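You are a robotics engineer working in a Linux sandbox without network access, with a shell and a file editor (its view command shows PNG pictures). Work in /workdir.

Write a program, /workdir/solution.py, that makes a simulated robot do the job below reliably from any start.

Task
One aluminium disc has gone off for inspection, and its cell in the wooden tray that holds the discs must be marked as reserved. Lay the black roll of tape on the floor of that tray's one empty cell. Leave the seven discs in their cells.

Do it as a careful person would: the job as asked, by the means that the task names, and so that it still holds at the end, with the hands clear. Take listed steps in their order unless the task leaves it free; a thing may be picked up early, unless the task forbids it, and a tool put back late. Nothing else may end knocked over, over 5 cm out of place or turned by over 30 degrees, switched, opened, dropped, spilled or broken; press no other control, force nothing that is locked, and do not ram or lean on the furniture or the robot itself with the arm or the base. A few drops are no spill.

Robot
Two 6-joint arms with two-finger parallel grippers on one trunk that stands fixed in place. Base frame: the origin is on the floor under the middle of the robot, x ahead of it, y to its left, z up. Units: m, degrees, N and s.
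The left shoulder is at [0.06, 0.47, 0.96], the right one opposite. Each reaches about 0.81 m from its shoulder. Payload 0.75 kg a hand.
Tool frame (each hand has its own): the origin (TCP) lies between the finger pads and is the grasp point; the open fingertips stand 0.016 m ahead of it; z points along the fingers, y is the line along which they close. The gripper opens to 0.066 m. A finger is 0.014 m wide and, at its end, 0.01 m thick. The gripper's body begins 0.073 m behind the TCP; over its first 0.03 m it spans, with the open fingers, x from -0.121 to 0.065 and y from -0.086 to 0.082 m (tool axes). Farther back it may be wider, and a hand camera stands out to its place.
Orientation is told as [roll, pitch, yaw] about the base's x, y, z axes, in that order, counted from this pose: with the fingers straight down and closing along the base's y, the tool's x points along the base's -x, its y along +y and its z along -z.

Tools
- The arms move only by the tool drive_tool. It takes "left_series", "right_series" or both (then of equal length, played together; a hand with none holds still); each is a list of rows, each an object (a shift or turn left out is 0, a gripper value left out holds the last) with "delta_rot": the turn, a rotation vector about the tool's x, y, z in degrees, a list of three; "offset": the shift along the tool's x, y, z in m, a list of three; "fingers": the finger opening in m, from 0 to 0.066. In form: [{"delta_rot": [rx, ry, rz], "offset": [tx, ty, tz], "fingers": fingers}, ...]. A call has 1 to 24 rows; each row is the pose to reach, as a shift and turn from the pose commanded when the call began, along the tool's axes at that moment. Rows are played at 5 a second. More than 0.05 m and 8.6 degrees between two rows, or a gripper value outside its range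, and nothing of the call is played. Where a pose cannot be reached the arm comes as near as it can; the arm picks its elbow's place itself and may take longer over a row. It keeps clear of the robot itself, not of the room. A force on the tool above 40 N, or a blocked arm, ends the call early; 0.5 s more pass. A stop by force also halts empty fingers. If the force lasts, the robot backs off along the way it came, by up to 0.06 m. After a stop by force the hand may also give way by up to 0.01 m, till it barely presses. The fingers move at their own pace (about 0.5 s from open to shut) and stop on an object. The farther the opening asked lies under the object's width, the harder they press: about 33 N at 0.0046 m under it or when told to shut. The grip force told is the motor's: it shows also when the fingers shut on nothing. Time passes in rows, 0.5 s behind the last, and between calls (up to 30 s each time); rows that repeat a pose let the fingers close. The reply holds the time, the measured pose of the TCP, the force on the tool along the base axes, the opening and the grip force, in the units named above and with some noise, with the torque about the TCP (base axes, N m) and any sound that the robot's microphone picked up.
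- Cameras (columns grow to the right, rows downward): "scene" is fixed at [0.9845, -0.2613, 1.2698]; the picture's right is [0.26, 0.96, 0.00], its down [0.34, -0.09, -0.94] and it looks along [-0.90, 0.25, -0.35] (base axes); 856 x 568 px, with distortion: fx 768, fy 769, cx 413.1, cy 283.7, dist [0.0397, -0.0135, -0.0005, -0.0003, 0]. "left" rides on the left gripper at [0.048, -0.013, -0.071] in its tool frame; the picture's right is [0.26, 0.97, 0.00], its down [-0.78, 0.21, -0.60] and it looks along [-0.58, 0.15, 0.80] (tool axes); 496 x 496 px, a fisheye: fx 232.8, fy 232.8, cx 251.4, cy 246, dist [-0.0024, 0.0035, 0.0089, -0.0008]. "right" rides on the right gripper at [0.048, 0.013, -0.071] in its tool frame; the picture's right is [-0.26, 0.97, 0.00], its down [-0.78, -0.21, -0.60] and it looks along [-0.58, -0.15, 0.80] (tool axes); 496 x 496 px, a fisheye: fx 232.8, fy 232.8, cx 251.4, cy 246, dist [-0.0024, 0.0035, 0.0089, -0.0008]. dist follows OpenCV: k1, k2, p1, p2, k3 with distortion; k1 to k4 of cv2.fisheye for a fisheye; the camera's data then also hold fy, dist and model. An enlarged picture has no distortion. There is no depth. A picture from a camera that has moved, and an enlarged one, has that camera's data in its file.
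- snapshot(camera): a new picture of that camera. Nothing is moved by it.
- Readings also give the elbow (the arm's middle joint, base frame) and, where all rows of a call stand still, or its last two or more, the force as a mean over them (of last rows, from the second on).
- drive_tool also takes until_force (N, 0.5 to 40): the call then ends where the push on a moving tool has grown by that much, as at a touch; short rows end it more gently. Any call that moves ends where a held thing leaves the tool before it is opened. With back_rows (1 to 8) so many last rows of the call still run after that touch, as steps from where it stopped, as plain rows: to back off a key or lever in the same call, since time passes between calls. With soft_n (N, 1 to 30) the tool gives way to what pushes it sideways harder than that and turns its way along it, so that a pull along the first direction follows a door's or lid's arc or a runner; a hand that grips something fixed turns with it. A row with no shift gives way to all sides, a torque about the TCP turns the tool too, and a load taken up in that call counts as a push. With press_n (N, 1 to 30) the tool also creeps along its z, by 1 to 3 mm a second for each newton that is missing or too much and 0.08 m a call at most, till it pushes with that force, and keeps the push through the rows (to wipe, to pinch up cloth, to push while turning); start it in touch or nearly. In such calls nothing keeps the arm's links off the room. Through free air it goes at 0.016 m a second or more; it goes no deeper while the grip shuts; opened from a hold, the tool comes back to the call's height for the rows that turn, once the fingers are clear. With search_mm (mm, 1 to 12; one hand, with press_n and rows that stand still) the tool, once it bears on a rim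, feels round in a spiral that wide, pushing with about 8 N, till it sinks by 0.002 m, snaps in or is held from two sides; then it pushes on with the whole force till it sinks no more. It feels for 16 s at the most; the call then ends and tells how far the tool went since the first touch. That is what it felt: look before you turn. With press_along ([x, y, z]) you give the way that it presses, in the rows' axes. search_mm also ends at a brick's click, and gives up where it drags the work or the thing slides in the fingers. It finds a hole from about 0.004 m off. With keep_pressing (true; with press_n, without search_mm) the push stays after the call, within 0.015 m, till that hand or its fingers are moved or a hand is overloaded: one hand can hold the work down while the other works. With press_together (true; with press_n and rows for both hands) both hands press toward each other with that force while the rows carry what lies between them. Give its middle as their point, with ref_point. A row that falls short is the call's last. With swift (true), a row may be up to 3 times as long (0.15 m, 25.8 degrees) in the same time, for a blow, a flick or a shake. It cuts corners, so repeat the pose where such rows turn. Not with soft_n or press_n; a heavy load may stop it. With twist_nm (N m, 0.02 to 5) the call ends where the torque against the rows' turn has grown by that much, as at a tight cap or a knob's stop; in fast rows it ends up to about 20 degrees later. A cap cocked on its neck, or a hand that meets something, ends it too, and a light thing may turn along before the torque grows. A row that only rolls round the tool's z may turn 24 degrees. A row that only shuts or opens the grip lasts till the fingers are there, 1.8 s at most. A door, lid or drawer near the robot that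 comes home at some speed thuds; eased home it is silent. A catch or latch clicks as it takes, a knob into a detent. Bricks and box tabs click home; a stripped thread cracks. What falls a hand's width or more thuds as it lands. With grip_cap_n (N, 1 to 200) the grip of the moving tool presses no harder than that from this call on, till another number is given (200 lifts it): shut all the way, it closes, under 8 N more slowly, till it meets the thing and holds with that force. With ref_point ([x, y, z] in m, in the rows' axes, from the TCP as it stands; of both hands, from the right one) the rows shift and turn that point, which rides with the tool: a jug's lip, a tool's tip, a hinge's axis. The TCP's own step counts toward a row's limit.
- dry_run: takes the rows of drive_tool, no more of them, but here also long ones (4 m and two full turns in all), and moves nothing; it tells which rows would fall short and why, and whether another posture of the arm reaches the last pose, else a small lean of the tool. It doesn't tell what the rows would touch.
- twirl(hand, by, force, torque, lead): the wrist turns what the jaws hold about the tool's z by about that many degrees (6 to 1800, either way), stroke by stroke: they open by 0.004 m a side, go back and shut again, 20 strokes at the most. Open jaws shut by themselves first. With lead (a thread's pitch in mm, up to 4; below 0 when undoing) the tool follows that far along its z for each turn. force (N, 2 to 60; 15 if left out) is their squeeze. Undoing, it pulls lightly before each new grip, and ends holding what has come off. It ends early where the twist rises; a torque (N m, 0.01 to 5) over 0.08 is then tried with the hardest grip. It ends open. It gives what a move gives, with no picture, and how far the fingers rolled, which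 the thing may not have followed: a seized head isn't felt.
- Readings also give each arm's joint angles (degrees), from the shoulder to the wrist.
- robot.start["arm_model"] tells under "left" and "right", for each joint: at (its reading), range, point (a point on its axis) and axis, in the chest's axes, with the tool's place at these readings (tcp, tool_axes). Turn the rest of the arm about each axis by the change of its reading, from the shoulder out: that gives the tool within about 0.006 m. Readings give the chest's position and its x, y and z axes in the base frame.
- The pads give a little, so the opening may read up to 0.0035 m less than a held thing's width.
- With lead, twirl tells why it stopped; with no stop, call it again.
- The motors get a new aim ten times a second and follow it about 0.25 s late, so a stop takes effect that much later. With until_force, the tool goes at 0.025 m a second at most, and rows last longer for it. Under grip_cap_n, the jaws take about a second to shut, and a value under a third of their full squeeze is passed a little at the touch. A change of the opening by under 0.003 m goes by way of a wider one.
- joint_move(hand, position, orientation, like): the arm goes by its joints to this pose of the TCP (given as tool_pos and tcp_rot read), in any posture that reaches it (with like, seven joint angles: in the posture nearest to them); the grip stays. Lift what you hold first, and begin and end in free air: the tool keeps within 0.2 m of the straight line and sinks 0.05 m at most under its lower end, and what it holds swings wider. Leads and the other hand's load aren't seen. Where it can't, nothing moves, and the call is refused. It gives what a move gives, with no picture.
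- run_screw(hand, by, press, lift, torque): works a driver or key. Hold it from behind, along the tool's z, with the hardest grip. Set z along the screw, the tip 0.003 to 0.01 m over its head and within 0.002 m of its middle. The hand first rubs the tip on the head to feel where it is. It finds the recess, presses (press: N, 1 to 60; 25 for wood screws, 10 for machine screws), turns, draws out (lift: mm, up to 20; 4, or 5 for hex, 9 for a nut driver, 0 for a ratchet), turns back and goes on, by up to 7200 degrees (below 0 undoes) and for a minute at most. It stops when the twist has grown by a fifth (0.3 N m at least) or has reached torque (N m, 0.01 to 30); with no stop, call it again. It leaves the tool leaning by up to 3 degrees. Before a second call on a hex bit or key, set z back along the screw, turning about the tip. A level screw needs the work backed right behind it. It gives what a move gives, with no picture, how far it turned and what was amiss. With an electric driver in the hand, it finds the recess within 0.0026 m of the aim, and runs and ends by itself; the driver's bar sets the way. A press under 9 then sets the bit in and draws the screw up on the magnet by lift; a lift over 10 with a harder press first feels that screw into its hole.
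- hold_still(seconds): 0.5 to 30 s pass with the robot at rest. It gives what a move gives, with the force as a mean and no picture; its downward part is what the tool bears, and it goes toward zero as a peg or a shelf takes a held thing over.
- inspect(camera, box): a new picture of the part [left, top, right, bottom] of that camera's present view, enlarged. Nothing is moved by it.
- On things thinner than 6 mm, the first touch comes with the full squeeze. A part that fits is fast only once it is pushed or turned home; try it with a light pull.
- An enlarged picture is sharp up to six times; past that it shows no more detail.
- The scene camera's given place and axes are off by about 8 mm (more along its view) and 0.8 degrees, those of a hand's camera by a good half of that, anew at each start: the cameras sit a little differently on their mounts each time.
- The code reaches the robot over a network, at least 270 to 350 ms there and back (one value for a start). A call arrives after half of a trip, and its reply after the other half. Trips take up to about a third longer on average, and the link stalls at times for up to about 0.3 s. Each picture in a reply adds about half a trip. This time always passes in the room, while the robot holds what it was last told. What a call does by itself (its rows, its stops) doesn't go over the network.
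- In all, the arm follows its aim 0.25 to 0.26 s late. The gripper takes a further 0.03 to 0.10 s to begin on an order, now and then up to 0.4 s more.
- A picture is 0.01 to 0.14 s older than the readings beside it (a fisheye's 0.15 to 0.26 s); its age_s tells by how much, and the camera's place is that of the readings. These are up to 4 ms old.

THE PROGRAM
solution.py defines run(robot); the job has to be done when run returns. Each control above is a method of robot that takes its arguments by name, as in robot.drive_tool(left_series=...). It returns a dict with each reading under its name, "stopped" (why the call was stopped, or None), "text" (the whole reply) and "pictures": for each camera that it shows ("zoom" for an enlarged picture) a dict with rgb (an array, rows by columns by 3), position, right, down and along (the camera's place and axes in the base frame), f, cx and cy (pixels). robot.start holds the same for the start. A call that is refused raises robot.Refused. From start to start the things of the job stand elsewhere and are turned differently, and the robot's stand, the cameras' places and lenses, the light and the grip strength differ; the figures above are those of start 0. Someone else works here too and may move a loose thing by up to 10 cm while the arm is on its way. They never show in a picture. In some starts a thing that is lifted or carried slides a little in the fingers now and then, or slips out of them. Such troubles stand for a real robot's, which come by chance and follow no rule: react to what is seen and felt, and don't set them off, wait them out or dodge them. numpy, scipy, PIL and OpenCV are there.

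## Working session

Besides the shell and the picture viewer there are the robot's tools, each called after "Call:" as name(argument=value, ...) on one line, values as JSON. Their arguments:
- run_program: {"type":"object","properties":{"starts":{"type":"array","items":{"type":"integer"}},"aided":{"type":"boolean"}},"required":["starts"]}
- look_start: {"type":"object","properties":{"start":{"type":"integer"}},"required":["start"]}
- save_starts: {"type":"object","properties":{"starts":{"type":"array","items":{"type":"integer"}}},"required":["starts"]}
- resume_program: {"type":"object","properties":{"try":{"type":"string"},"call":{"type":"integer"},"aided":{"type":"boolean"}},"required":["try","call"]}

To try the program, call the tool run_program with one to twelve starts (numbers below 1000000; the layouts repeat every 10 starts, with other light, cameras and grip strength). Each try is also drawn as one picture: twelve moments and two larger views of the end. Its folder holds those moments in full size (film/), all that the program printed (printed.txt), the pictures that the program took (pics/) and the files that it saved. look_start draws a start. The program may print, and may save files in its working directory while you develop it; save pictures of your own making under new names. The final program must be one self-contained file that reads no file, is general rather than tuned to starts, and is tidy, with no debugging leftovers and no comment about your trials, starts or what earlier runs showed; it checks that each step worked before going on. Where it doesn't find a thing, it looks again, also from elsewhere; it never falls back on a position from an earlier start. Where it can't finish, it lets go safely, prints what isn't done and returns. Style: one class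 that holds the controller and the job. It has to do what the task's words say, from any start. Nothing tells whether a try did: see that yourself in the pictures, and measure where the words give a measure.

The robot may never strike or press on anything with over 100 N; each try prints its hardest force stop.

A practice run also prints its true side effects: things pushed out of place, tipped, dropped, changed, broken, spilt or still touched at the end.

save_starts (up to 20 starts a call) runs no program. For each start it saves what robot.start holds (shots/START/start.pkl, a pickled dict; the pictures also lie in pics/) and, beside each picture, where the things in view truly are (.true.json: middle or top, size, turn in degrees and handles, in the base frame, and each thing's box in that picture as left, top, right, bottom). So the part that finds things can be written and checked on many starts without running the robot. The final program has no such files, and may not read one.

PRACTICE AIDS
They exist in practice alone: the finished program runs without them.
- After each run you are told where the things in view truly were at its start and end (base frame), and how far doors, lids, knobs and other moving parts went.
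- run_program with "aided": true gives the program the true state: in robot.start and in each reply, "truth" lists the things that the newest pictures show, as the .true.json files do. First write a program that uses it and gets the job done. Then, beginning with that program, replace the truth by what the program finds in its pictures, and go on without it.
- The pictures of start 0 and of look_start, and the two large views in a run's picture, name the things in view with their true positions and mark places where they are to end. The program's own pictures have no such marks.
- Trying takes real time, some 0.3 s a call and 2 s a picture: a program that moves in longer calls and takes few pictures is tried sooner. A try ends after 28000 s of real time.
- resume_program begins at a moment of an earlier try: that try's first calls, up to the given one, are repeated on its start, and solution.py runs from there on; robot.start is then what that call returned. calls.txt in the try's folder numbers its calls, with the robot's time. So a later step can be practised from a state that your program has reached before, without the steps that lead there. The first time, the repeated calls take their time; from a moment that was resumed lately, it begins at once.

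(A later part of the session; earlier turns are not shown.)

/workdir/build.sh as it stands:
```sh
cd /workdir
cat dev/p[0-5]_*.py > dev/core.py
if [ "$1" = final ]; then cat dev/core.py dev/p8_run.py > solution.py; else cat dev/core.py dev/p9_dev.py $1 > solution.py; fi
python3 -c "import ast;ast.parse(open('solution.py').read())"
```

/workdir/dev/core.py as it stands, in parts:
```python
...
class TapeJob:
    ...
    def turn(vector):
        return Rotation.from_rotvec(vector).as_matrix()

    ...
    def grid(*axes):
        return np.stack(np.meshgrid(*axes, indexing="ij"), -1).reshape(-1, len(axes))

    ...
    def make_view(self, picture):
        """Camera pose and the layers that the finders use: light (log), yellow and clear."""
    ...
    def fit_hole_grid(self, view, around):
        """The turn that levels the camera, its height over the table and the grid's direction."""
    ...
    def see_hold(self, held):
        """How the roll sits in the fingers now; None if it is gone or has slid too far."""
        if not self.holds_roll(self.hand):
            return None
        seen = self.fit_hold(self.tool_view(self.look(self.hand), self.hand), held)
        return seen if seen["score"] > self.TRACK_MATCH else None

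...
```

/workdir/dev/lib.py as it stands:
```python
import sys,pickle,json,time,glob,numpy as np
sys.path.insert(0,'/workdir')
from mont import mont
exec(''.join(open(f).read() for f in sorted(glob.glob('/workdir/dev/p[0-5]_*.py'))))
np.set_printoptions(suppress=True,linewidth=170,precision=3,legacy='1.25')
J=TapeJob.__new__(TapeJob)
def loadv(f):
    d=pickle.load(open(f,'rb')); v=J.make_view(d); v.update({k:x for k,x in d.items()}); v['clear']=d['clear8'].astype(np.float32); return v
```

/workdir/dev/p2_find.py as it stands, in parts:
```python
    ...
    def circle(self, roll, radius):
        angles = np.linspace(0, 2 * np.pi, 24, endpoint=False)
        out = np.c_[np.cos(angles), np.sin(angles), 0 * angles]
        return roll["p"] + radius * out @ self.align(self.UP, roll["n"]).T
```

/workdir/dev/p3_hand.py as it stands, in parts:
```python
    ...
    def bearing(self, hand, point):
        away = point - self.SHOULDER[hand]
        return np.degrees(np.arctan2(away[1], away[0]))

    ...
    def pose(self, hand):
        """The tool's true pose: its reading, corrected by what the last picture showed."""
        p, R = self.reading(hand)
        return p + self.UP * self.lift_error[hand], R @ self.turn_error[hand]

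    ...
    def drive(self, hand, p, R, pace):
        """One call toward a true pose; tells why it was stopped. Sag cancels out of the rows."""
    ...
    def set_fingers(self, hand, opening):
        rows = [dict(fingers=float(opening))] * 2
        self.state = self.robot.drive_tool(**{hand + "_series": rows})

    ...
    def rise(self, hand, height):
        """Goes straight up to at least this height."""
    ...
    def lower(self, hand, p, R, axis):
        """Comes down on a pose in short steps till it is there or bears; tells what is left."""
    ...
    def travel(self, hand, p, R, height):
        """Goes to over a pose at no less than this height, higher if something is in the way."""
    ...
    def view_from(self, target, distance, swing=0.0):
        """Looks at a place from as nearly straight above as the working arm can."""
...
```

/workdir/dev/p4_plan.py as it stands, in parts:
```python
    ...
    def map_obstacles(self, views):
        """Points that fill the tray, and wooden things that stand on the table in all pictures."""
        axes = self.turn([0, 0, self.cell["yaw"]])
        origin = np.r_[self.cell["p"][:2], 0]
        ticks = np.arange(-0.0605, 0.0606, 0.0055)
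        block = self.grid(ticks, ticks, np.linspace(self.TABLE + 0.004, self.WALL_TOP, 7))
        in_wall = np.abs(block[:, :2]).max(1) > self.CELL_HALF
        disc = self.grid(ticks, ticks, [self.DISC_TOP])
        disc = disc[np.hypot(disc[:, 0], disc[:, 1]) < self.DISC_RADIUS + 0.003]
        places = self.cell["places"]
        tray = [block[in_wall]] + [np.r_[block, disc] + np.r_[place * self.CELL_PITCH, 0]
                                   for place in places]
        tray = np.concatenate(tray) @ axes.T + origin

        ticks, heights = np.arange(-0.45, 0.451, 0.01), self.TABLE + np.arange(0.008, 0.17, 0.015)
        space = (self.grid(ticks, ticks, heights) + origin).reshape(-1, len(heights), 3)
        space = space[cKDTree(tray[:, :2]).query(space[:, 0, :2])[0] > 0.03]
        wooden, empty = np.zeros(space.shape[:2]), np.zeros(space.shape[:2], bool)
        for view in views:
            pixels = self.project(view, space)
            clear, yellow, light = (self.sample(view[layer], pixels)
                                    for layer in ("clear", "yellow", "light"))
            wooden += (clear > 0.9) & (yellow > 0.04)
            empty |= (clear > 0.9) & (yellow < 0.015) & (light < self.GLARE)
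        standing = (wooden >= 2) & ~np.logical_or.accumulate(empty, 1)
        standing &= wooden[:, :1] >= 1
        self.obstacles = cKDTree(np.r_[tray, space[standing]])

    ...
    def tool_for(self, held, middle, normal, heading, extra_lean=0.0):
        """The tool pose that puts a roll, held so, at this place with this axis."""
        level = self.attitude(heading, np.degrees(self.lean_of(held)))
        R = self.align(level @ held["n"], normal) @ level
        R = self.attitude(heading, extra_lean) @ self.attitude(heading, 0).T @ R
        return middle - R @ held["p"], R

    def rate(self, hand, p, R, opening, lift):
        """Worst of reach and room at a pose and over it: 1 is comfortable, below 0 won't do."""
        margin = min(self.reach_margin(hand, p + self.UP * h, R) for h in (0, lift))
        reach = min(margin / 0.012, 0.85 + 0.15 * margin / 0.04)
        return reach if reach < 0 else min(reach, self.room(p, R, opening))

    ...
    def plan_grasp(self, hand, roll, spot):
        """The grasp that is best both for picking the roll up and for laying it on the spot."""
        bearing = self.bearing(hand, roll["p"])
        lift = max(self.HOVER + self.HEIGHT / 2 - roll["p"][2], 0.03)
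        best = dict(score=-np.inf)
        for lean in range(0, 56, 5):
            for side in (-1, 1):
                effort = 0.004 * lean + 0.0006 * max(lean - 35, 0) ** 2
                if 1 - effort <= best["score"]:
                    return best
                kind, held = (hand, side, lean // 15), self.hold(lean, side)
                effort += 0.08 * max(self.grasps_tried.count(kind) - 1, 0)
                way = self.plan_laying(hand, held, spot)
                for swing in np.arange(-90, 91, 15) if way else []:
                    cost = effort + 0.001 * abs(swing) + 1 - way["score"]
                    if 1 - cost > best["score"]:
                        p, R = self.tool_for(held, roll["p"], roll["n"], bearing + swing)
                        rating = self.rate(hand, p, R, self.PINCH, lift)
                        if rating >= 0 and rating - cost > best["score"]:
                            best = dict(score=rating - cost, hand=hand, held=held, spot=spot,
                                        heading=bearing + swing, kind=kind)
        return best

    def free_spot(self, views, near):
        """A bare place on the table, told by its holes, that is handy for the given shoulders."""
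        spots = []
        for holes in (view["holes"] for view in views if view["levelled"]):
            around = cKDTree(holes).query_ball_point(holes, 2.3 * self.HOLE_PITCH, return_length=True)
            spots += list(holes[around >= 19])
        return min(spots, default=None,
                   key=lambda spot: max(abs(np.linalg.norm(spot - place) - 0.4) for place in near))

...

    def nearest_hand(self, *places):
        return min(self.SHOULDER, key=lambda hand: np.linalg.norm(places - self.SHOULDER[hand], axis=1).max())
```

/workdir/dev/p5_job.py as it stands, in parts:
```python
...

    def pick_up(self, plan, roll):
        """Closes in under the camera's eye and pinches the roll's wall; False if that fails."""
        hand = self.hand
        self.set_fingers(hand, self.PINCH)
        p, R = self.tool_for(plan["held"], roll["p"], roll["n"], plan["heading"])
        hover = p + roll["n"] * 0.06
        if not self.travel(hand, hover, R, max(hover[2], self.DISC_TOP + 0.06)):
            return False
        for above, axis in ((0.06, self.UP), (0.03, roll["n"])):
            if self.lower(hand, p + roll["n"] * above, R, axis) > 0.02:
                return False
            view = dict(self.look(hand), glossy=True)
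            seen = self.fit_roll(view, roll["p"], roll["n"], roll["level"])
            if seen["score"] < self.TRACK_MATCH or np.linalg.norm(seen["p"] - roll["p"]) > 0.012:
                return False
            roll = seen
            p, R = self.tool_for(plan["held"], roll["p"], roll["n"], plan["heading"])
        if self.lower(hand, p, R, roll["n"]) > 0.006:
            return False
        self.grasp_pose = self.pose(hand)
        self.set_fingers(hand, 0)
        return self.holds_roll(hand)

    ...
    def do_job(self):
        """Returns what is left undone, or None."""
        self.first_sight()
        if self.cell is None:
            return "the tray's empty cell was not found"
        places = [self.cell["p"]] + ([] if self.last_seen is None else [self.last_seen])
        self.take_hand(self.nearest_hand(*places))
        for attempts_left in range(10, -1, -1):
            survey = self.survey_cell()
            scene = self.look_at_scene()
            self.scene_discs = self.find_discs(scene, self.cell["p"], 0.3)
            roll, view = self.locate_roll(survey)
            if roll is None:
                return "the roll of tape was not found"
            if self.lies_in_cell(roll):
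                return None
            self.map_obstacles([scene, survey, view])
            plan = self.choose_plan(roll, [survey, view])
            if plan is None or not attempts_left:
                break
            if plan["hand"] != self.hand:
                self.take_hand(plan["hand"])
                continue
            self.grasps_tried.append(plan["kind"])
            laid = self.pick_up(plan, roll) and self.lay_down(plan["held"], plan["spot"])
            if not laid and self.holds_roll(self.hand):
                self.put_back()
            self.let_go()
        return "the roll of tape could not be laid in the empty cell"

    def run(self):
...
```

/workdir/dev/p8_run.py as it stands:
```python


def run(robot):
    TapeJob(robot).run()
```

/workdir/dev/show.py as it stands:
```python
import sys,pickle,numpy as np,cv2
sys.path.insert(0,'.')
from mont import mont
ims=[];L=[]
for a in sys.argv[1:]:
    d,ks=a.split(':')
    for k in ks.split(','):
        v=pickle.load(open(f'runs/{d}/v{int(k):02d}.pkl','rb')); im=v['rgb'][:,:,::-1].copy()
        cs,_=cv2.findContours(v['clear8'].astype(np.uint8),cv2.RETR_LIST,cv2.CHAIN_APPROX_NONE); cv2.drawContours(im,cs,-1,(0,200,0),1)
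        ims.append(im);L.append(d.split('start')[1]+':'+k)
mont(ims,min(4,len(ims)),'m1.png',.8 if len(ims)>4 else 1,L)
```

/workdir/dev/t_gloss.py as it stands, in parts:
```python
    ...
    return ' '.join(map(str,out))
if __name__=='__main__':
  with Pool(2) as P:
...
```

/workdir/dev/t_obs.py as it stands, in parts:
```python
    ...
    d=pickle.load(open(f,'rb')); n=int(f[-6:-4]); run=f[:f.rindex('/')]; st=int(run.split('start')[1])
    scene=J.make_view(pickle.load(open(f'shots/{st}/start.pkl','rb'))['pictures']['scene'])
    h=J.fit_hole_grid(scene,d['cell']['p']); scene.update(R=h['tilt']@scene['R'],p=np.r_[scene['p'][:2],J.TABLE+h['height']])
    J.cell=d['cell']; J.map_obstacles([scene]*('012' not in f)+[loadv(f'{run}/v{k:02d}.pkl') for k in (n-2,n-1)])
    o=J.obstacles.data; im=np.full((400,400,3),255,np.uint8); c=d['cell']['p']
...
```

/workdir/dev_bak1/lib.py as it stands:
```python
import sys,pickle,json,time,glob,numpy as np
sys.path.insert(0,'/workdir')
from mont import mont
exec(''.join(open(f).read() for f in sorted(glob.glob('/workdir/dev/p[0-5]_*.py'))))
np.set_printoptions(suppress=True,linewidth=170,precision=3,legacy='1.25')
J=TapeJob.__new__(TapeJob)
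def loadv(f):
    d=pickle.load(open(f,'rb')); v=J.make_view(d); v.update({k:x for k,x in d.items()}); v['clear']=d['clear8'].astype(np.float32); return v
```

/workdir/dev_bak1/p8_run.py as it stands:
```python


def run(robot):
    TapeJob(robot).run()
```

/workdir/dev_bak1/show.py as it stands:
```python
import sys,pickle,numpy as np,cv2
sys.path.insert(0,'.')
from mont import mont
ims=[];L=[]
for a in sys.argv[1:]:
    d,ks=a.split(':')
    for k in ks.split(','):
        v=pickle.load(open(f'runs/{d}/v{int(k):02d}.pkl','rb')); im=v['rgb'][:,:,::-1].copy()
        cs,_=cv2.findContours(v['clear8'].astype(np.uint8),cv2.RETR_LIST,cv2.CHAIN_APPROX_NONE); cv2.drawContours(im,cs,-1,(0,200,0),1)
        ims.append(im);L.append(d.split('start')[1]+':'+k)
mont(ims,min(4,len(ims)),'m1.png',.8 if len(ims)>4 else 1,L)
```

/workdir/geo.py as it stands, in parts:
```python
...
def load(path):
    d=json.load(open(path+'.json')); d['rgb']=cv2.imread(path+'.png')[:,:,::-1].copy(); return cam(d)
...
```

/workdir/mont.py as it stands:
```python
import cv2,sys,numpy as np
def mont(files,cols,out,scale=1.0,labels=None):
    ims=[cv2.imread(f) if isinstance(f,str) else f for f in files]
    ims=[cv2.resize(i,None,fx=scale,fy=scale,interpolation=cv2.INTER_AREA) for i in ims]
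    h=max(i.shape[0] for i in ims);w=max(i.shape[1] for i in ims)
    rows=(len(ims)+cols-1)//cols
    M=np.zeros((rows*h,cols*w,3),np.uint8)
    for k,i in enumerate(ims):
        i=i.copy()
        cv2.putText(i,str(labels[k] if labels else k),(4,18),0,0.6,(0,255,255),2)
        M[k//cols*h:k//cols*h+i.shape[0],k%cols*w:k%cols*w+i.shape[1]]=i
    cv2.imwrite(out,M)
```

View /workdir/m1.png

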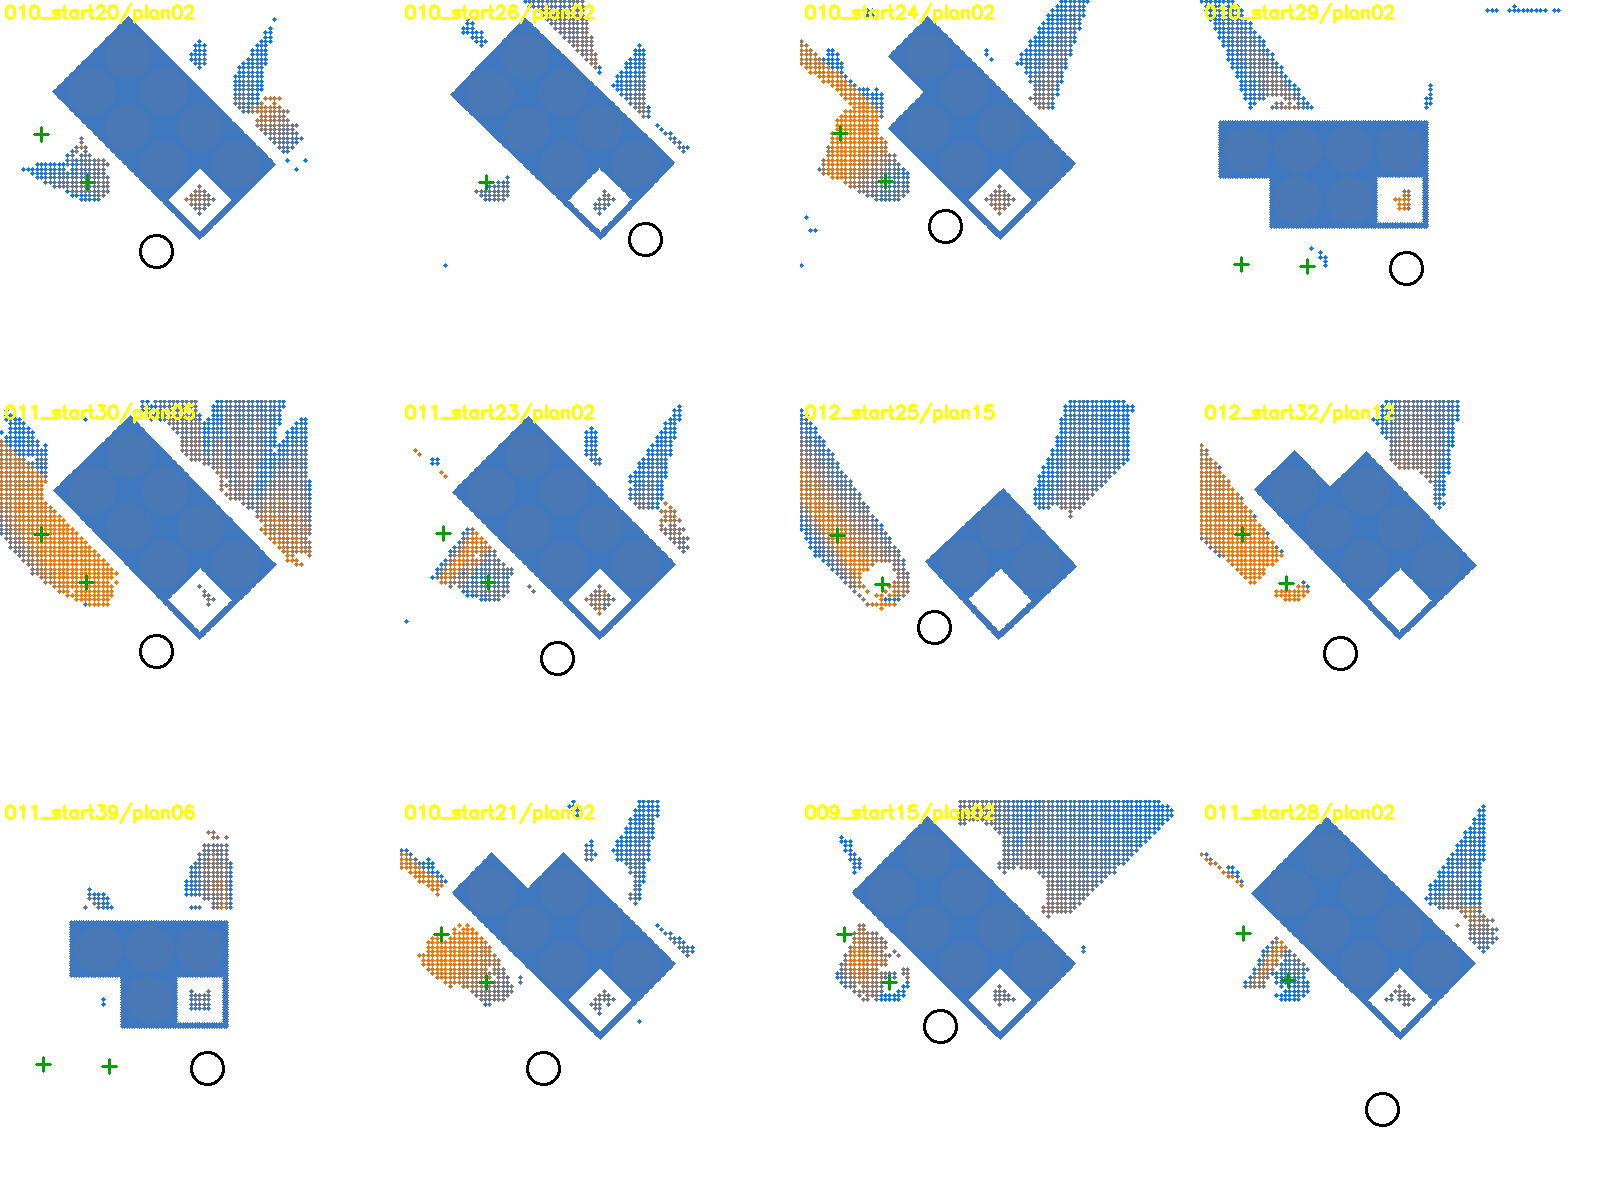

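```bash
cd /workdir && python3 - <<'EOF'
s=open('dev/p4_plan.py').read()
s=s.replace('query(space[:, 0, :2])[0] > 0.03]','query(space[:, 0, :2])[0] > 0.06]')
a=s.index('    def free_spot'); b=s.index('    def nearest_hand')
s=s[:a]+'''    def best_plan(self, roll, spot):
        """The best grasp with either hand; a roll that stands on its rim has two faces to try."""
        faces = (1, -1) if roll["n"][2] < 0.2 else (1,)
        plans = [self.plan_grasp(hand, dict(roll, n=face * roll["n"]), spot)
                 for hand in self.SHOULDER for face in faces]
        return max(plans, key=lambda plan: plan["score"] + 0.1 * (plan.get("hand") == self.hand))

    def free_spots(self, views, roll):
        """Bare places on the table, told by a full square of holes, nearest to the roll first."""
        spots = [roll["p"]]
        for holes in (view["holes"] for view in views if view["levelled"]):
            around = cKDTree(holes).query_ball_point(holes, 1.6 * self.HOLE_PITCH, return_length=True)
            for spot in sorted(holes[around >= 9], key=lambda spot: np.linalg.norm(spot - roll["p"])):
                if np.linalg.norm(spots - spot, axis=1).min() > 0.055:
                    spots.append(spot)
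        return sorted(spots[1:], key=lambda spot: np.linalg.norm(spot - roll["p"]))[:8]

    def choose_plan(self, roll, views):
        """Straight to the cell if that is comfortable, else first to a better place on the table."""
        self.map_obstacles(views)
        plan = self.best_plan(roll, self.cell["p"])
        for spot in self.free_spots(views, roll) if plan["score"] < 0.1 else []:
            there = dict(p=spot + self.UP * self.HEIGHT / 2, n=self.UP)
            if self.best_plan(there, self.cell["p"])["score"] > 0.25:
                relay = self.best_plan(roll, spot)
                if relay["score"] > plan["score"]:
                    return relay
        return plan if "hand" in plan else None

'''+s[b:]
s=s.replace('''best = dict(score=rating - cost, hand=hand, held=held, spot=spot,
                                        heading=bearing + swing, kind=kind)''','''best = dict(score=rating - cost, hand=hand, roll=roll, held=held,
                                        spot=spot, heading=bearing + swing, kind=kind)''')
open('dev/p4_plan.py','w').write(s)
s=open('dev/p5_job.py').read()
s=s.replace('''    def pick_up(self, plan, roll):
        """Closes in under the camera's eye and pinches the roll's wall; False if that fails."""
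        hand = self.hand
''','''    def find_plan(self, roll, views):
        """A plan; if none shows, further pictures narrow down what is in the way."""
        plan = self.choose_plan(roll, views)
        for swing in (45, -45):
            if plan is None:
                views = views + [self.view_from(roll["p"], 0.24, swing)]
                plan = self.choose_plan(roll, views)
        return plan

    def pick_up(self, plan):
        """Closes in under the camera's eye and pinches the roll's wall; False if that fails."""
        hand, roll = self.hand, plan["roll"]
''')
s=s.replace('''            self.map_obstacles([scene, survey, view])
            plan = self.choose_plan(roll, [survey, view])
''','''            plan = self.find_plan(roll, [scene, survey, view])
''')
s=s.replace('self.pick_up(plan, roll)','self.pick_up(plan)')
open('dev/p5_job.py','w').write(s)
EOF
cat > dev/t_map.py <<'EOF'
from lib import *
from multiprocessing import Pool
def setup(f):
    d=pickle.load(open(f,'rb')); n=int(f[-6:-4]); run=f[:f.rindex('/')]; st=int(run.split('start')[1])
    scene=J.make_view(pickle.load(open(f'shots/{st}/start.pkl','rb'))['pictures']['scene'])
    h=J.fit_hole_grid(scene,d['cell']['p']); scene.update(R=h['tilt']@scene['R'],p=np.r_[scene['p'][:2],J.TABLE+h['height']])
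    J.cell=d['cell']; V=[scene]+[loadv(f'{run}/v{k:02d}.pkl') for k in (n-2,n-1)]; J.map_obstacles(V)
    J.turn_error={h:np.eye(3) for h in J.SHOULDER}; J.lift_error={h:0 for h in J.SHOULDER}; J.grasps_tried=[]; J.hand=V[-1]['hand']
    return d,V
def one(f):
    d,V=setup(f); c=J.cell['p']; o=J.obstacles.data; im=np.full((500,500,3),255,np.uint8); r0=d['roll']['p']
    px=lambda p:(int(250-(p[1]-r0[1])*1100),int(250-(p[0]-r0[0])*1100))
    for p in o[np.argsort(o[:,2])]:
        h=np.clip((p[2]-.9)/.16,0,1); cv2.circle(im,px(p),3,(int(255*(1-h)),120,int(255*h)),-1)
    for v in V[1:]:
        for p in v.get('holes',[]): cv2.circle(im,px(p),2,(180,180,180),-1)
    for s in J.free_spots(V,d['roll']): cv2.circle(im,px(s),6,(0,200,0),1)
    low=cKDTree(o[o[:,2]<.92][:,:2])
    for q in J.grid(*[np.arange(-.12,.121,.04)]*2,[0]):
        p=r0+q
        if np.linalg.norm(q)>.135 or low.query(p[:2])[0]<.038 or np.abs((p-c)@J.turn([0,0,J.cell['yaw']]))[:2].max()<.09: continue
        pl=J.best_plan(dict(p=p,n=J.UP),c)
        t=f"{pl['hand'][0]}{int(pl['score']*10)}" if 'hand' in pl else 'X'
        cv2.putText(im,t,(px(p)[0]-10,px(p)[1]+5),0,.55,(0,0,255) if pl['score']<.1 else (0,0,0),2)
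    return im,f[5:-4]
if __name__=='__main__':
  with Pool(2) as P: R=P.map(one,sys.argv[1:],1)
  mont([r[0] for r in R],3,'m1.png',1,[r[1] for r in R])
EOF
time OMP_NUM_THREADS=1 python3 dev/t_map.py $(for s in 010_start24 010_start21 009_start15 010_start27 010_start26 011_start23; do ls runs/$s/plan*.pkl | head -1; done)
```

```text
real	5m18.921s
user	9m9.704s
sys	0m0.632s
```

View /workdir/m1.png

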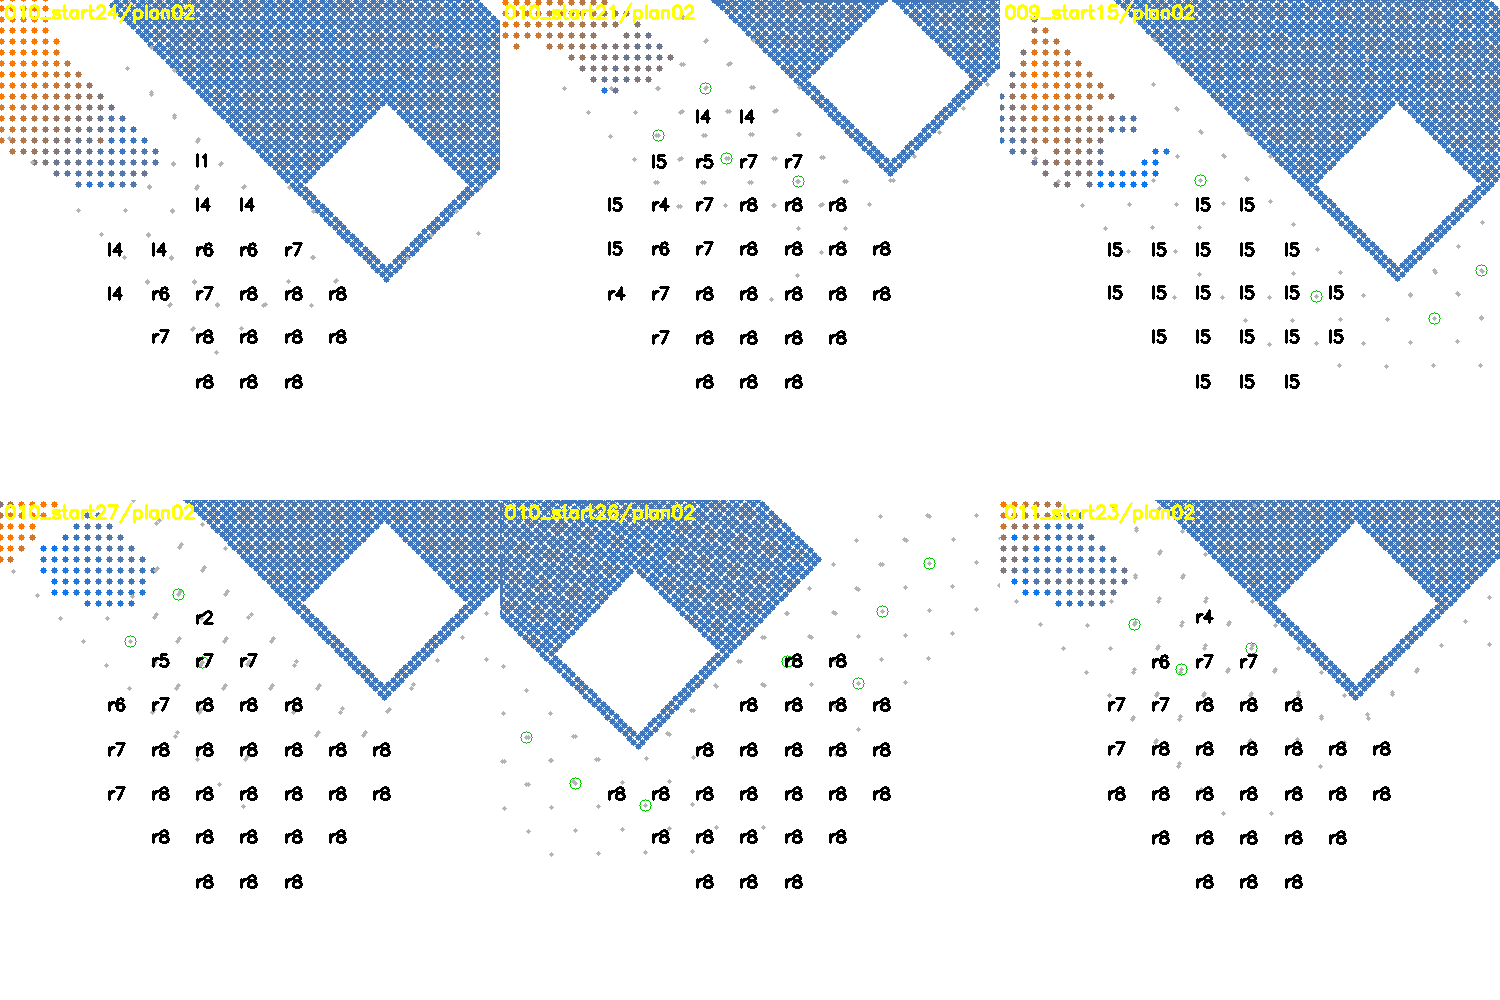

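```bash
cd /workdir && cat > dev/x_rim.py <<'EOF'

class Rim(Dev):
    """the first grasp leans 45 degrees and stands the roll on its rim"""
    stood = False
    def hold(self, lean, side):
        return super().hold(lean if self.stood else 45, side)
    def lay_down(self, held, spot):
        if self.stood: return super().lay_down(held, spot)
        hand = self.hand
        p0, R0 = self.pose(hand); mid = p0 + R0 @ held['p']
        self.rise(hand, 1.02)
        held = self.see_hold(held)
        if not held: return False
        self.stood = True
        mid[2] = self.TABLE + self.OUTER
        opts = []
        for h in range(-180, 180, 15):
            for tip in (-90, 90):
                if abs((h - self.bearing(hand, mid) + 180) % 360 - 180) > 100: continue
                p, R = self.tool_for(held, mid, self.UP, h, tip)
                if R[2, 2] < -.5: opts.append((self.rate(hand, p, R, .04, .08) - .001 * abs(h - self.bearing(hand, mid)), h, tip))
        sc, h, tip = max(opts); print('DROP rim', sc, h, tip)
        p, R = self.tool_for(held, mid, self.UP, h, tip)
        self.travel(hand, p, R, 1.03); self.lower(hand, p - .001 * self.UP, R, self.UP)
        self.set_fingers(hand, .027); self.set_fingers(hand, .031)
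        p, R = self.pose(hand); n = R @ held['n']
        self.drive(hand, p + .035 * n + .005 * self.UP, R, .004)
        return False

def run(robot):
    import io, contextlib
    with open('log.txt', 'w', buffering=1) as f, contextlib.redirect_stdout(f):
        Rim(robot).run()
    L = open('log.txt').read().splitlines()
    print(' | '.join(l[:45] for l in L if l.split()[0] in ('PLAN', 'PICK', 'LAY', 'PUTBACK', 'Done:', 'Not', 'DROP')))
EOF
sh build.sh dev/x_rim.py
```

```text
(no output)
```

Call:
run_program(starts=[19,12,26], aided=true)

```text
start 19: the program ran to its end; ended at 208 s after 104 calls; force stops 0; side effects: none; picture: runs/013_start19/film.png
truly, at the start (base frame, m): insulating tape roll middle [0.327, 0.239, 0.909], turned -58.0 degrees; disc tray cell 1 top [0.481, 0.253, 0.928], turned 0.0 degrees; plywood disc middle [0.33, 0.461, 0.912], turned 0.0 degrees; aluminium disc middle [0.481, 0.368, 0.937], turned 40.0 degrees; aluminium disc middle [0.481, 0.483, 0.937], turned 80.0 degrees; plywood box middle [0.335, 0.611, 0.975], turned 0.0 degrees; disc tray middle [0.54, 0.426, 0.92], turned 0.0 degrees; aluminium disc middle [0.599, 0.368, 0.937], turned 40.0 degrees; aluminium disc middle [0.599, 0.253, 0.937], turned 0.0 degrees; aluminium disc middle [0.599, 0.483, 0.937], turned 80.0 degrees
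truly, at the end (base frame, m): insulating tape roll middle [0.328, 0.239, 0.936], turned -164.0 degrees; disc tray cell 1 top [0.481, 0.253, 0.928], turned 0.0 degrees; plywood disc middle [0.33, 0.461, 0.912], turned 0.0 degrees; aluminium disc middle [0.481, 0.368, 0.937], turned 40.0 degrees; plywood box middle [0.335, 0.611, 0.975], turned 0.0 degrees; aluminium disc middle [0.481, 0.483, 0.937], turned 80.0 degrees; disc tray middle [0.54, 0.426, 0.92], turned 0.0 degrees; aluminium disc middle [0.599, 0.368, 0.937], turned 40.0 degrees; aluminium disc middle [0.599, 0.483, 0.937], turned 80.0 degrees; aluminium disc middle [0.599, 0.253, 0.937], turned 0.0 degrees
PLAN ('left', 'sc', 0.95, 'lean', 45.0, 'side | PICK True 0.0188 | DROP rim 0.3777696878343148 -75 -90 | Not done: the roll of tape was not found.

start 12: the program ran to its end; ended at 1247 s after 813 calls; force stops 6, the hardest at 40 N; side effects: none; picture: runs/013_start12/film.png
truly, at the start (base frame, m): insulating tape roll middle [0.355, -0.003, 0.909], turned -44.0 degrees; disc tray cell 1 top [0.475, -0.134, 0.928], turned -45.0 degrees; plywood disc middle [0.515, 0.12, 0.912], turned -45.0 degrees; aluminium disc middle [0.559, -0.218, 0.937], turned -45.0 degrees; aluminium disc middle [0.556, -0.053, 0.937], turned -5.0 degrees; aluminium disc middle [0.638, 0.028, 0.937], turned 35.0 degrees; plywood box middle [0.625, 0.222, 0.975], turned -45.0 degrees; aluminium disc middle [0.64, -0.136, 0.937], turned -5.0 degrees; disc tray middle [0.639, -0.054, 0.92], turned -45.0 degrees
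truly, at the end (base frame, m): insulating tape roll middle [0.371, -0.012, 0.935], turned -123.0 degrees; disc tray cell 1 top [0.475, -0.134, 0.928], turned -45.0 degrees; aluminium disc middle [0.556, -0.053, 0.937], turned -5.0 degrees; plywood disc middle [0.515, 0.12, 0.912], turned -45.0 degrees; aluminium disc middle [0.638, 0.028, 0.937], turned 35.0 degrees; disc tray middle [0.639, -0.054, 0.92], turned -45.0 degrees; aluminium disc middle [0.64, -0.136, 0.937], turned -5.0 degrees; aluminium disc middle [0.559, -0.218, 0.937], turned -45.0 degrees; plywood box middle [0.625, 0.222, 0.975], turned -45.0 degrees; aluminium disc middle [0.721, -0.055, 0.937], turned 35.0 degrees; aluminium disc middle [0.719, 0.11, 0.937], turned 75.0 degrees
PLAN ('right', 'sc', 0.95, 'lean', 45.0, 'sid | PICK True 0.0193 | DROP rim -0.42191887682935314 -30 -90 | PLAN ('right', 'sc', 0.13, 'lean', 55.0, 'sid | PLAN ('right', 'sc', 0.93, 'lean', 10.0, 'sid | PICK False 0.0401 | PLAN ('right', 'sc', 0.8, 'lean', 20.0, 'side | PICK False 0.0399 | PLAN ('left', 'sc', 0.41, 'lean', 45.0, 'side | PLAN ('right', 'sc', 0.13, 'lean', 55.0, 'sid | PLAN ('right', 'sc', 0.12, 'lean', 55.0, 'sid | PLAN ('right', 'sc', 0.12, 'lean', 55.0, 'sid | PLAN ('right', 'sc', 0.08, 'lean', 55.0, 'sid | PLAN ('right', 'sc', 0.19, 'lean', 55.0, 'sid | Not done: the roll of tape was not found.

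start 26: the program ran to its end; ended at 228 s after 110 calls; force stops 0; side effects: none; picture: runs/013_start26/film.png
truly, at the start (base frame, m): insulating tape roll middle [0.477, -0.218, 0.909], turned 128.0 degrees; disc tray cell 1 top [0.566, -0.114, 0.928], turned -45.0 degrees; aluminium disc middle [0.65, -0.197, 0.937], turned -45.0 degrees; plywood disc middle [0.607, 0.14, 0.912], turned -45.0 degrees; aluminium disc middle [0.648, -0.032, 0.937], turned -5.0 degrees; aluminium disc middle [0.731, -0.116, 0.937], turned -5.0 degrees
truly, at the end (base frame, m): insulating tape roll middle [0.48, -0.214, 0.935], turned 45.0 degrees; disc tray cell 1 top [0.566, -0.114, 0.928], turned -45.0 degrees
PLAN ('right', 'sc', 0.98, 'lean', 45.0, 'sid | PICK True 0.0193 | DROP rim 0.10094486876661232 -45 -90 | Not done: the roll of tape was not found.
```

```bash
cd /workdir && for s in 19 26 12; do echo == $s; awk '/^DROP/{f=1} f' runs/013_start$s/log.txt | grep -v "^  drive\|LOWER\|FIND cell" | sed 's/ E \[.*TAPE/ TAPE/' | cut -c1-175 | head -$([ $s = 12 ] && echo 60 || echo 22); done; grep "limit" runs/013_start12/log.txt | cut -c1-130
```

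```text
== 19
DROP rim 0.3777696878343148 -75 -90
LOOK v05 #65 left True tool [0.502 0.253 1.109] TAPE [0.328, 0.239, 0.936] 90
FIND roll fisheye None
LOOK v06 #68 left True tool [0.371 0.213 1.039] TAPE [0.328, 0.239, 0.936] 90
FIND roll fisheye None
LOOK v07 #70 left True tool [0.374 0.235 1.041] TAPE [0.328, 0.239, 0.936] 90
FIND roll fisheye None
LOOK v08 #72 left True tool [0.352 0.2   1.049] TAPE [0.328, 0.239, 0.936] 90
FIND roll fisheye None
FIND roll radial None
LOOK v09 #75 left True tool [0.522 0.242 1.059] TAPE [0.328, 0.239, 0.936] 90
FIND roll fisheye None
LOOK v10 #77 left True tool [0.522 0.262 1.047] TAPE [0.328, 0.239, 0.936] 90
FIND roll fisheye None
LOOK v11 #79 left True tool [0.51  0.235 1.075] TAPE [0.328, 0.239, 0.936] 90
FIND roll fisheye None
LOOK v12 #81 left True tool [0.234 0.088 1.13 ] TAPE [0.328, 0.239, 0.936] 90
FIND roll fisheye None
LOOK v13 #83 left True tool [0.377 0.204 1.15 ] TAPE [0.328, 0.239, 0.936] 90
FIND roll fisheye None
LOOK v14 #85 left False tool [0.473 0.398 1.139] TAPE [0.328, 0.239, 0.936] 90
FIND roll fisheye None
== 26
DROP rim 0.10094486876661232 -45 -90
LOOK v05 #65 right True tool [ 0.537 -0.153  1.101] TAPE [0.48, -0.214, 0.935] 90
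FIND roll fisheye None
LOOK v06 #68 right True tool [ 0.507 -0.217  1.044] TAPE [0.48, -0.214, 0.935] 90
FIND roll fisheye None
LOOK v07 #70 right True tool [ 0.5   -0.21   1.044] TAPE [0.48, -0.214, 0.935] 90
FIND roll fisheye None
LOOK v08 #72 right True tool [ 0.501 -0.23   1.051] TAPE [0.48, -0.214, 0.935] 90
FIND roll fisheye None
FIND roll radial None
LOOK v09 #75 right True tool [ 0.554 -0.148  1.078] TAPE [0.48, -0.214, 0.935] 90
FIND roll fisheye None
LOOK v10 #77 right True tool [ 0.561 -0.151  1.06 ] TAPE [0.48, -0.214, 0.935] 90
FIND roll fisheye None
LOOK v11 #79 right True tool [ 0.533 -0.138  1.061] TAPE [0.48, -0.214, 0.935] 90
FIND roll fisheye None
LOOK v12 #81 right True tool [ 0.24  -0.085  1.128] TAPE [0.48, -0.214, 0.935] 90
FIND roll fisheye None
LOOK v13 #83 right True tool [ 0.378 -0.203  1.151] TAPE [0.48, -0.214, 0.935] 90
FIND roll fisheye (array([ 0.483, -0.218,  0.935]), 'err', array([ 3.5, -4.1, -0.1]), 'sc', 0.58, False, array([ 0.698, -0.716,  0.01 ]))
LOOK v14 #85 right True tool [ 0.511 -0.214  1.067] TAPE [0.48, -0.214, 0.935] 90
FIND roll fisheye None
== 12
DROP rim -0.42191887682935314 -30 -90
LOOK v05 #67 right True tool [ 0.394 -0.065  1.034] TAPE [0.371, -0.012, 0.935] 90
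LOOK v06 #71 right True tool [ 0.406 -0.084  1.029] TAPE [0.371, -0.012, 0.935] 90
LOOK v07 #75 right True tool [ 0.455 -0.156  1.105] TAPE [0.371, -0.012, 0.935] 90
LOOK v08 #79 right True tool [ 0.573 -0.084  1.153] TAPE [0.371, -0.012, 0.935] 90
FIND roll fisheye None
LOOK v09 #84 right True tool [ 0.552 -0.074  1.152] TAPE [0.371, -0.012, 0.935] 90
FIND roll fisheye None
LOOK v10 #88 right True tool [ 0.533 -0.061  1.131] TAPE [0.371, -0.012, 0.935] 90
FIND roll fisheye None
LOOK v11 #92 right True tool [ 0.522 -0.057  1.133] TAPE [0.371, -0.012, 0.935] 90
FIND roll fisheye None
FIND roll radial None
LOOK v12 #97 right True tool [ 0.516 -0.074  1.123] TAPE [0.371, -0.012, 0.935] 90
FIND roll fisheye None
LOOK v13 #101 right True tool [ 0.513 -0.089  1.101] TAPE [0.371, -0.012, 0.935] 90
FIND roll fisheye (array([ 0.368, -0.016,  0.936]), 'err', array([-2.5, -4.3,  0.9]), 'sc', 0.7, False, array([-0.847,  0.531,  0.009]))
LOOK v14 #105 right True tool [ 0.499 -0.083  1.111] TAPE [0.371, -0.012, 0.935] 90
FIND roll fisheye None
LOOK v15 #109 right True tool [ 0.493 -0.08   1.112] TAPE [0.371, -0.012, 0.935] 90
FIND roll fisheye None
LOOK v16 #113 right True tool [ 0.491 -0.082  1.101] TAPE [0.371, -0.012, 0.935] 90
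FIND roll fisheye (array([0.441, 0.171, 0.945]), 'err', array([ 70.2, 183.5,  10.2]), 'sc', 0.49, False, array([ 0.114, -0.701,  0.704]))
LOOK v17 #117 right True tool [ 0.483 -0.054  1.106] TAPE [0.371, -0.012, 0.935] 90
FIND roll fisheye None
LOOK v18 #121 right True tool [0.471 0.003 1.102] TAPE [0.371, -0.012, 0.935] 90
FIND roll fisheye None
LOOK v19 #125 right True tool [0.466 0.019 1.096] TAPE [0.371, -0.012, 0.935] 90
FIND roll fisheye None
LOOK v20 #129 right True tool [0.467 0.012 1.095] TAPE [0.371, -0.012, 0.935] 90
FIND roll fisheye None
LOOK v21 #133 right True tool [0.469 0.009 1.093] TAPE [0.371, -0.012, 0.935] 90
FIND roll fisheye None
LOOK v22 #138 left True tool [0.237 0.094 1.141] TAPE [0.371, -0.012, 0.935] 90
FIND roll fisheye (array([ 0.386, -0.021,  0.907]), 'err', array([ 14.6,  -9.4, -27.6]), 'sc', 0.69, False, array([ 0.412, -0.07 ,  0.908]))
LOOK v23 #142 left True tool [ 0.375 -0.013  1.062] TAPE [0.371, -0.012, 0.935] 90
FIND roll fisheye None
LOOK v24 #146 left True tool [ 0.372 -0.013  1.053] TAPE [0.371, -0.012, 0.935] 90
FIND roll fisheye (array([ 0.373, -0.012,  0.932]), 'err', array([ 1.6, -0.2, -2.5]), 'sc', 0.67, False, array([ 0.848, -0.53 ,  0.004]))
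INCELL False [161.6 -17.6   4.5]
PLAN ('right', 'sc', 0.13, 'lean', 55.0, 'side', -1.0, 'swing', 90, array([ 0.476, -0.138,  0.928])) cpu 7.7
LOOK v25 #151 right True tool [ 0.495 -0.028  1.066] TAPE [0.371, -0.012, 0.935] 90
LOOK v26 #155 right True tool [ 0.498 -0.045  1.065] TAPE [0.371, -0.012, 0.935] 90
LOOK v27 #159 right True tool [ 0.5   -0.058  1.072] TAPE [0.371, -0.012, 0.935] 90
LOOK v28 #163 right True tool [ 0.5   -0.068  1.084] TAPE [0.371, -0.012, 0.935] 90
FIND roll fisheye (array([ 0.37 , -0.021,  0.944]), 'err', array([-1.5, -8.8,  8.8]), 'sc', 0.68, False, array([-0.847,  0.531,  0.026]))
LOOK v29 #168 right True tool [ 0.496 -0.075  1.09 ] TAPE [0.371, -0.012, 0.935] 90
FIND roll fisheye None
LOOK v30 #172 right True tool [ 0.488 -0.075  1.091] TAPE [0.371, -0.012, 0.935] 90
FIND roll fisheye None
LOOK v31 #176 right True tool [ 0.489 -0.078  1.09 ] TAPE [0.371, -0.012, 0.935] 90
FIND roll fisheye None
LOOK v32 #179 right True tool [ 0.489 -0.08   1.094] TAPE [0.371, -0.012, 0.935] 90
FIND roll fisheye (array([0.437, 0.166, 0.95 ]), 'err', array([ 65.9, 177.6,  15.1]), 'sc', 0.48, False, array([ 0.079, -0.598,  0.797]))
LOOK v33 #183 right True tool [ 0.495 -0.054  1.097] TAPE [0.371, -0.012, 0.935] 90
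FIND roll fisheye None
LOOK v34 #187 right True tool [ 0.502 -0.052  1.1  ] TAPE [0.371, -0.012, 0.935] 90
FIND roll fisheye None
FIND roll radial (array([ 0.38 , -0.006,  0.936]), 'err', array([8.6, 5.7, 0.6]), 'sc', 0.63, False, array([-0.838,  0.546,  0.01 ]))
LOOK v35 #192 right True tool [ 0.503 -0.052  1.1  ] TAPE [0.371, -0.012, 0.935] 90
  drive #147 l 243.1 by [-93. 384. 146.] err [  89.  -377.7 -146. ] 33.4 F [-10.3, 16.4, -5.6] w 0.0658 mg 43 stopped in row 2 (le
  drive #178 r 280.8 by [-105.   60.  -25.] err [105.8 -60.9  23.5] 7.1 F [-9.5, -9.6, -8.7] w 0.0658 mg 0 stopped in row 2 (right
  drive #241 r 369.2 by [ 6.  6. 32.] err [ -7.4  -6.  -39.1] 4.1 F [-5.6, -6.7, -7.9] w 0.0401 mg -1 stopped in row 2 (right hand
  drive #301 r 451.2 by [ 8.  6. 31.] err [ -8.6  -7.  -33.4] 3.4 F [-3.2, -3.2, -4.2] w 0.0399 mg 0 stopped in row 3 (right hand)
  drive #338 l 510.3 by [-25. -20.   6.] err [24.5 21.  -3.1] 5.2 F [-6.3, 6.9, -4.7] w 0.0658 mg 41 stopped in row 3 (left hand):
  drive #360 l 547.4 by [ 19.   1. -31.] err [-8.2 -4.4 19.3] 3.6 F [-2.2, 5.4, -4.8] w 0.0658 mg 41 stopped in row 3 (left hand):
```

```bash
cd /workdir && OMP_NUM_THREADS=1 python3 dev/show.py 013_start19:5,6,7,8 013_start26:5,6,7,8
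```

```text
(no output)
```

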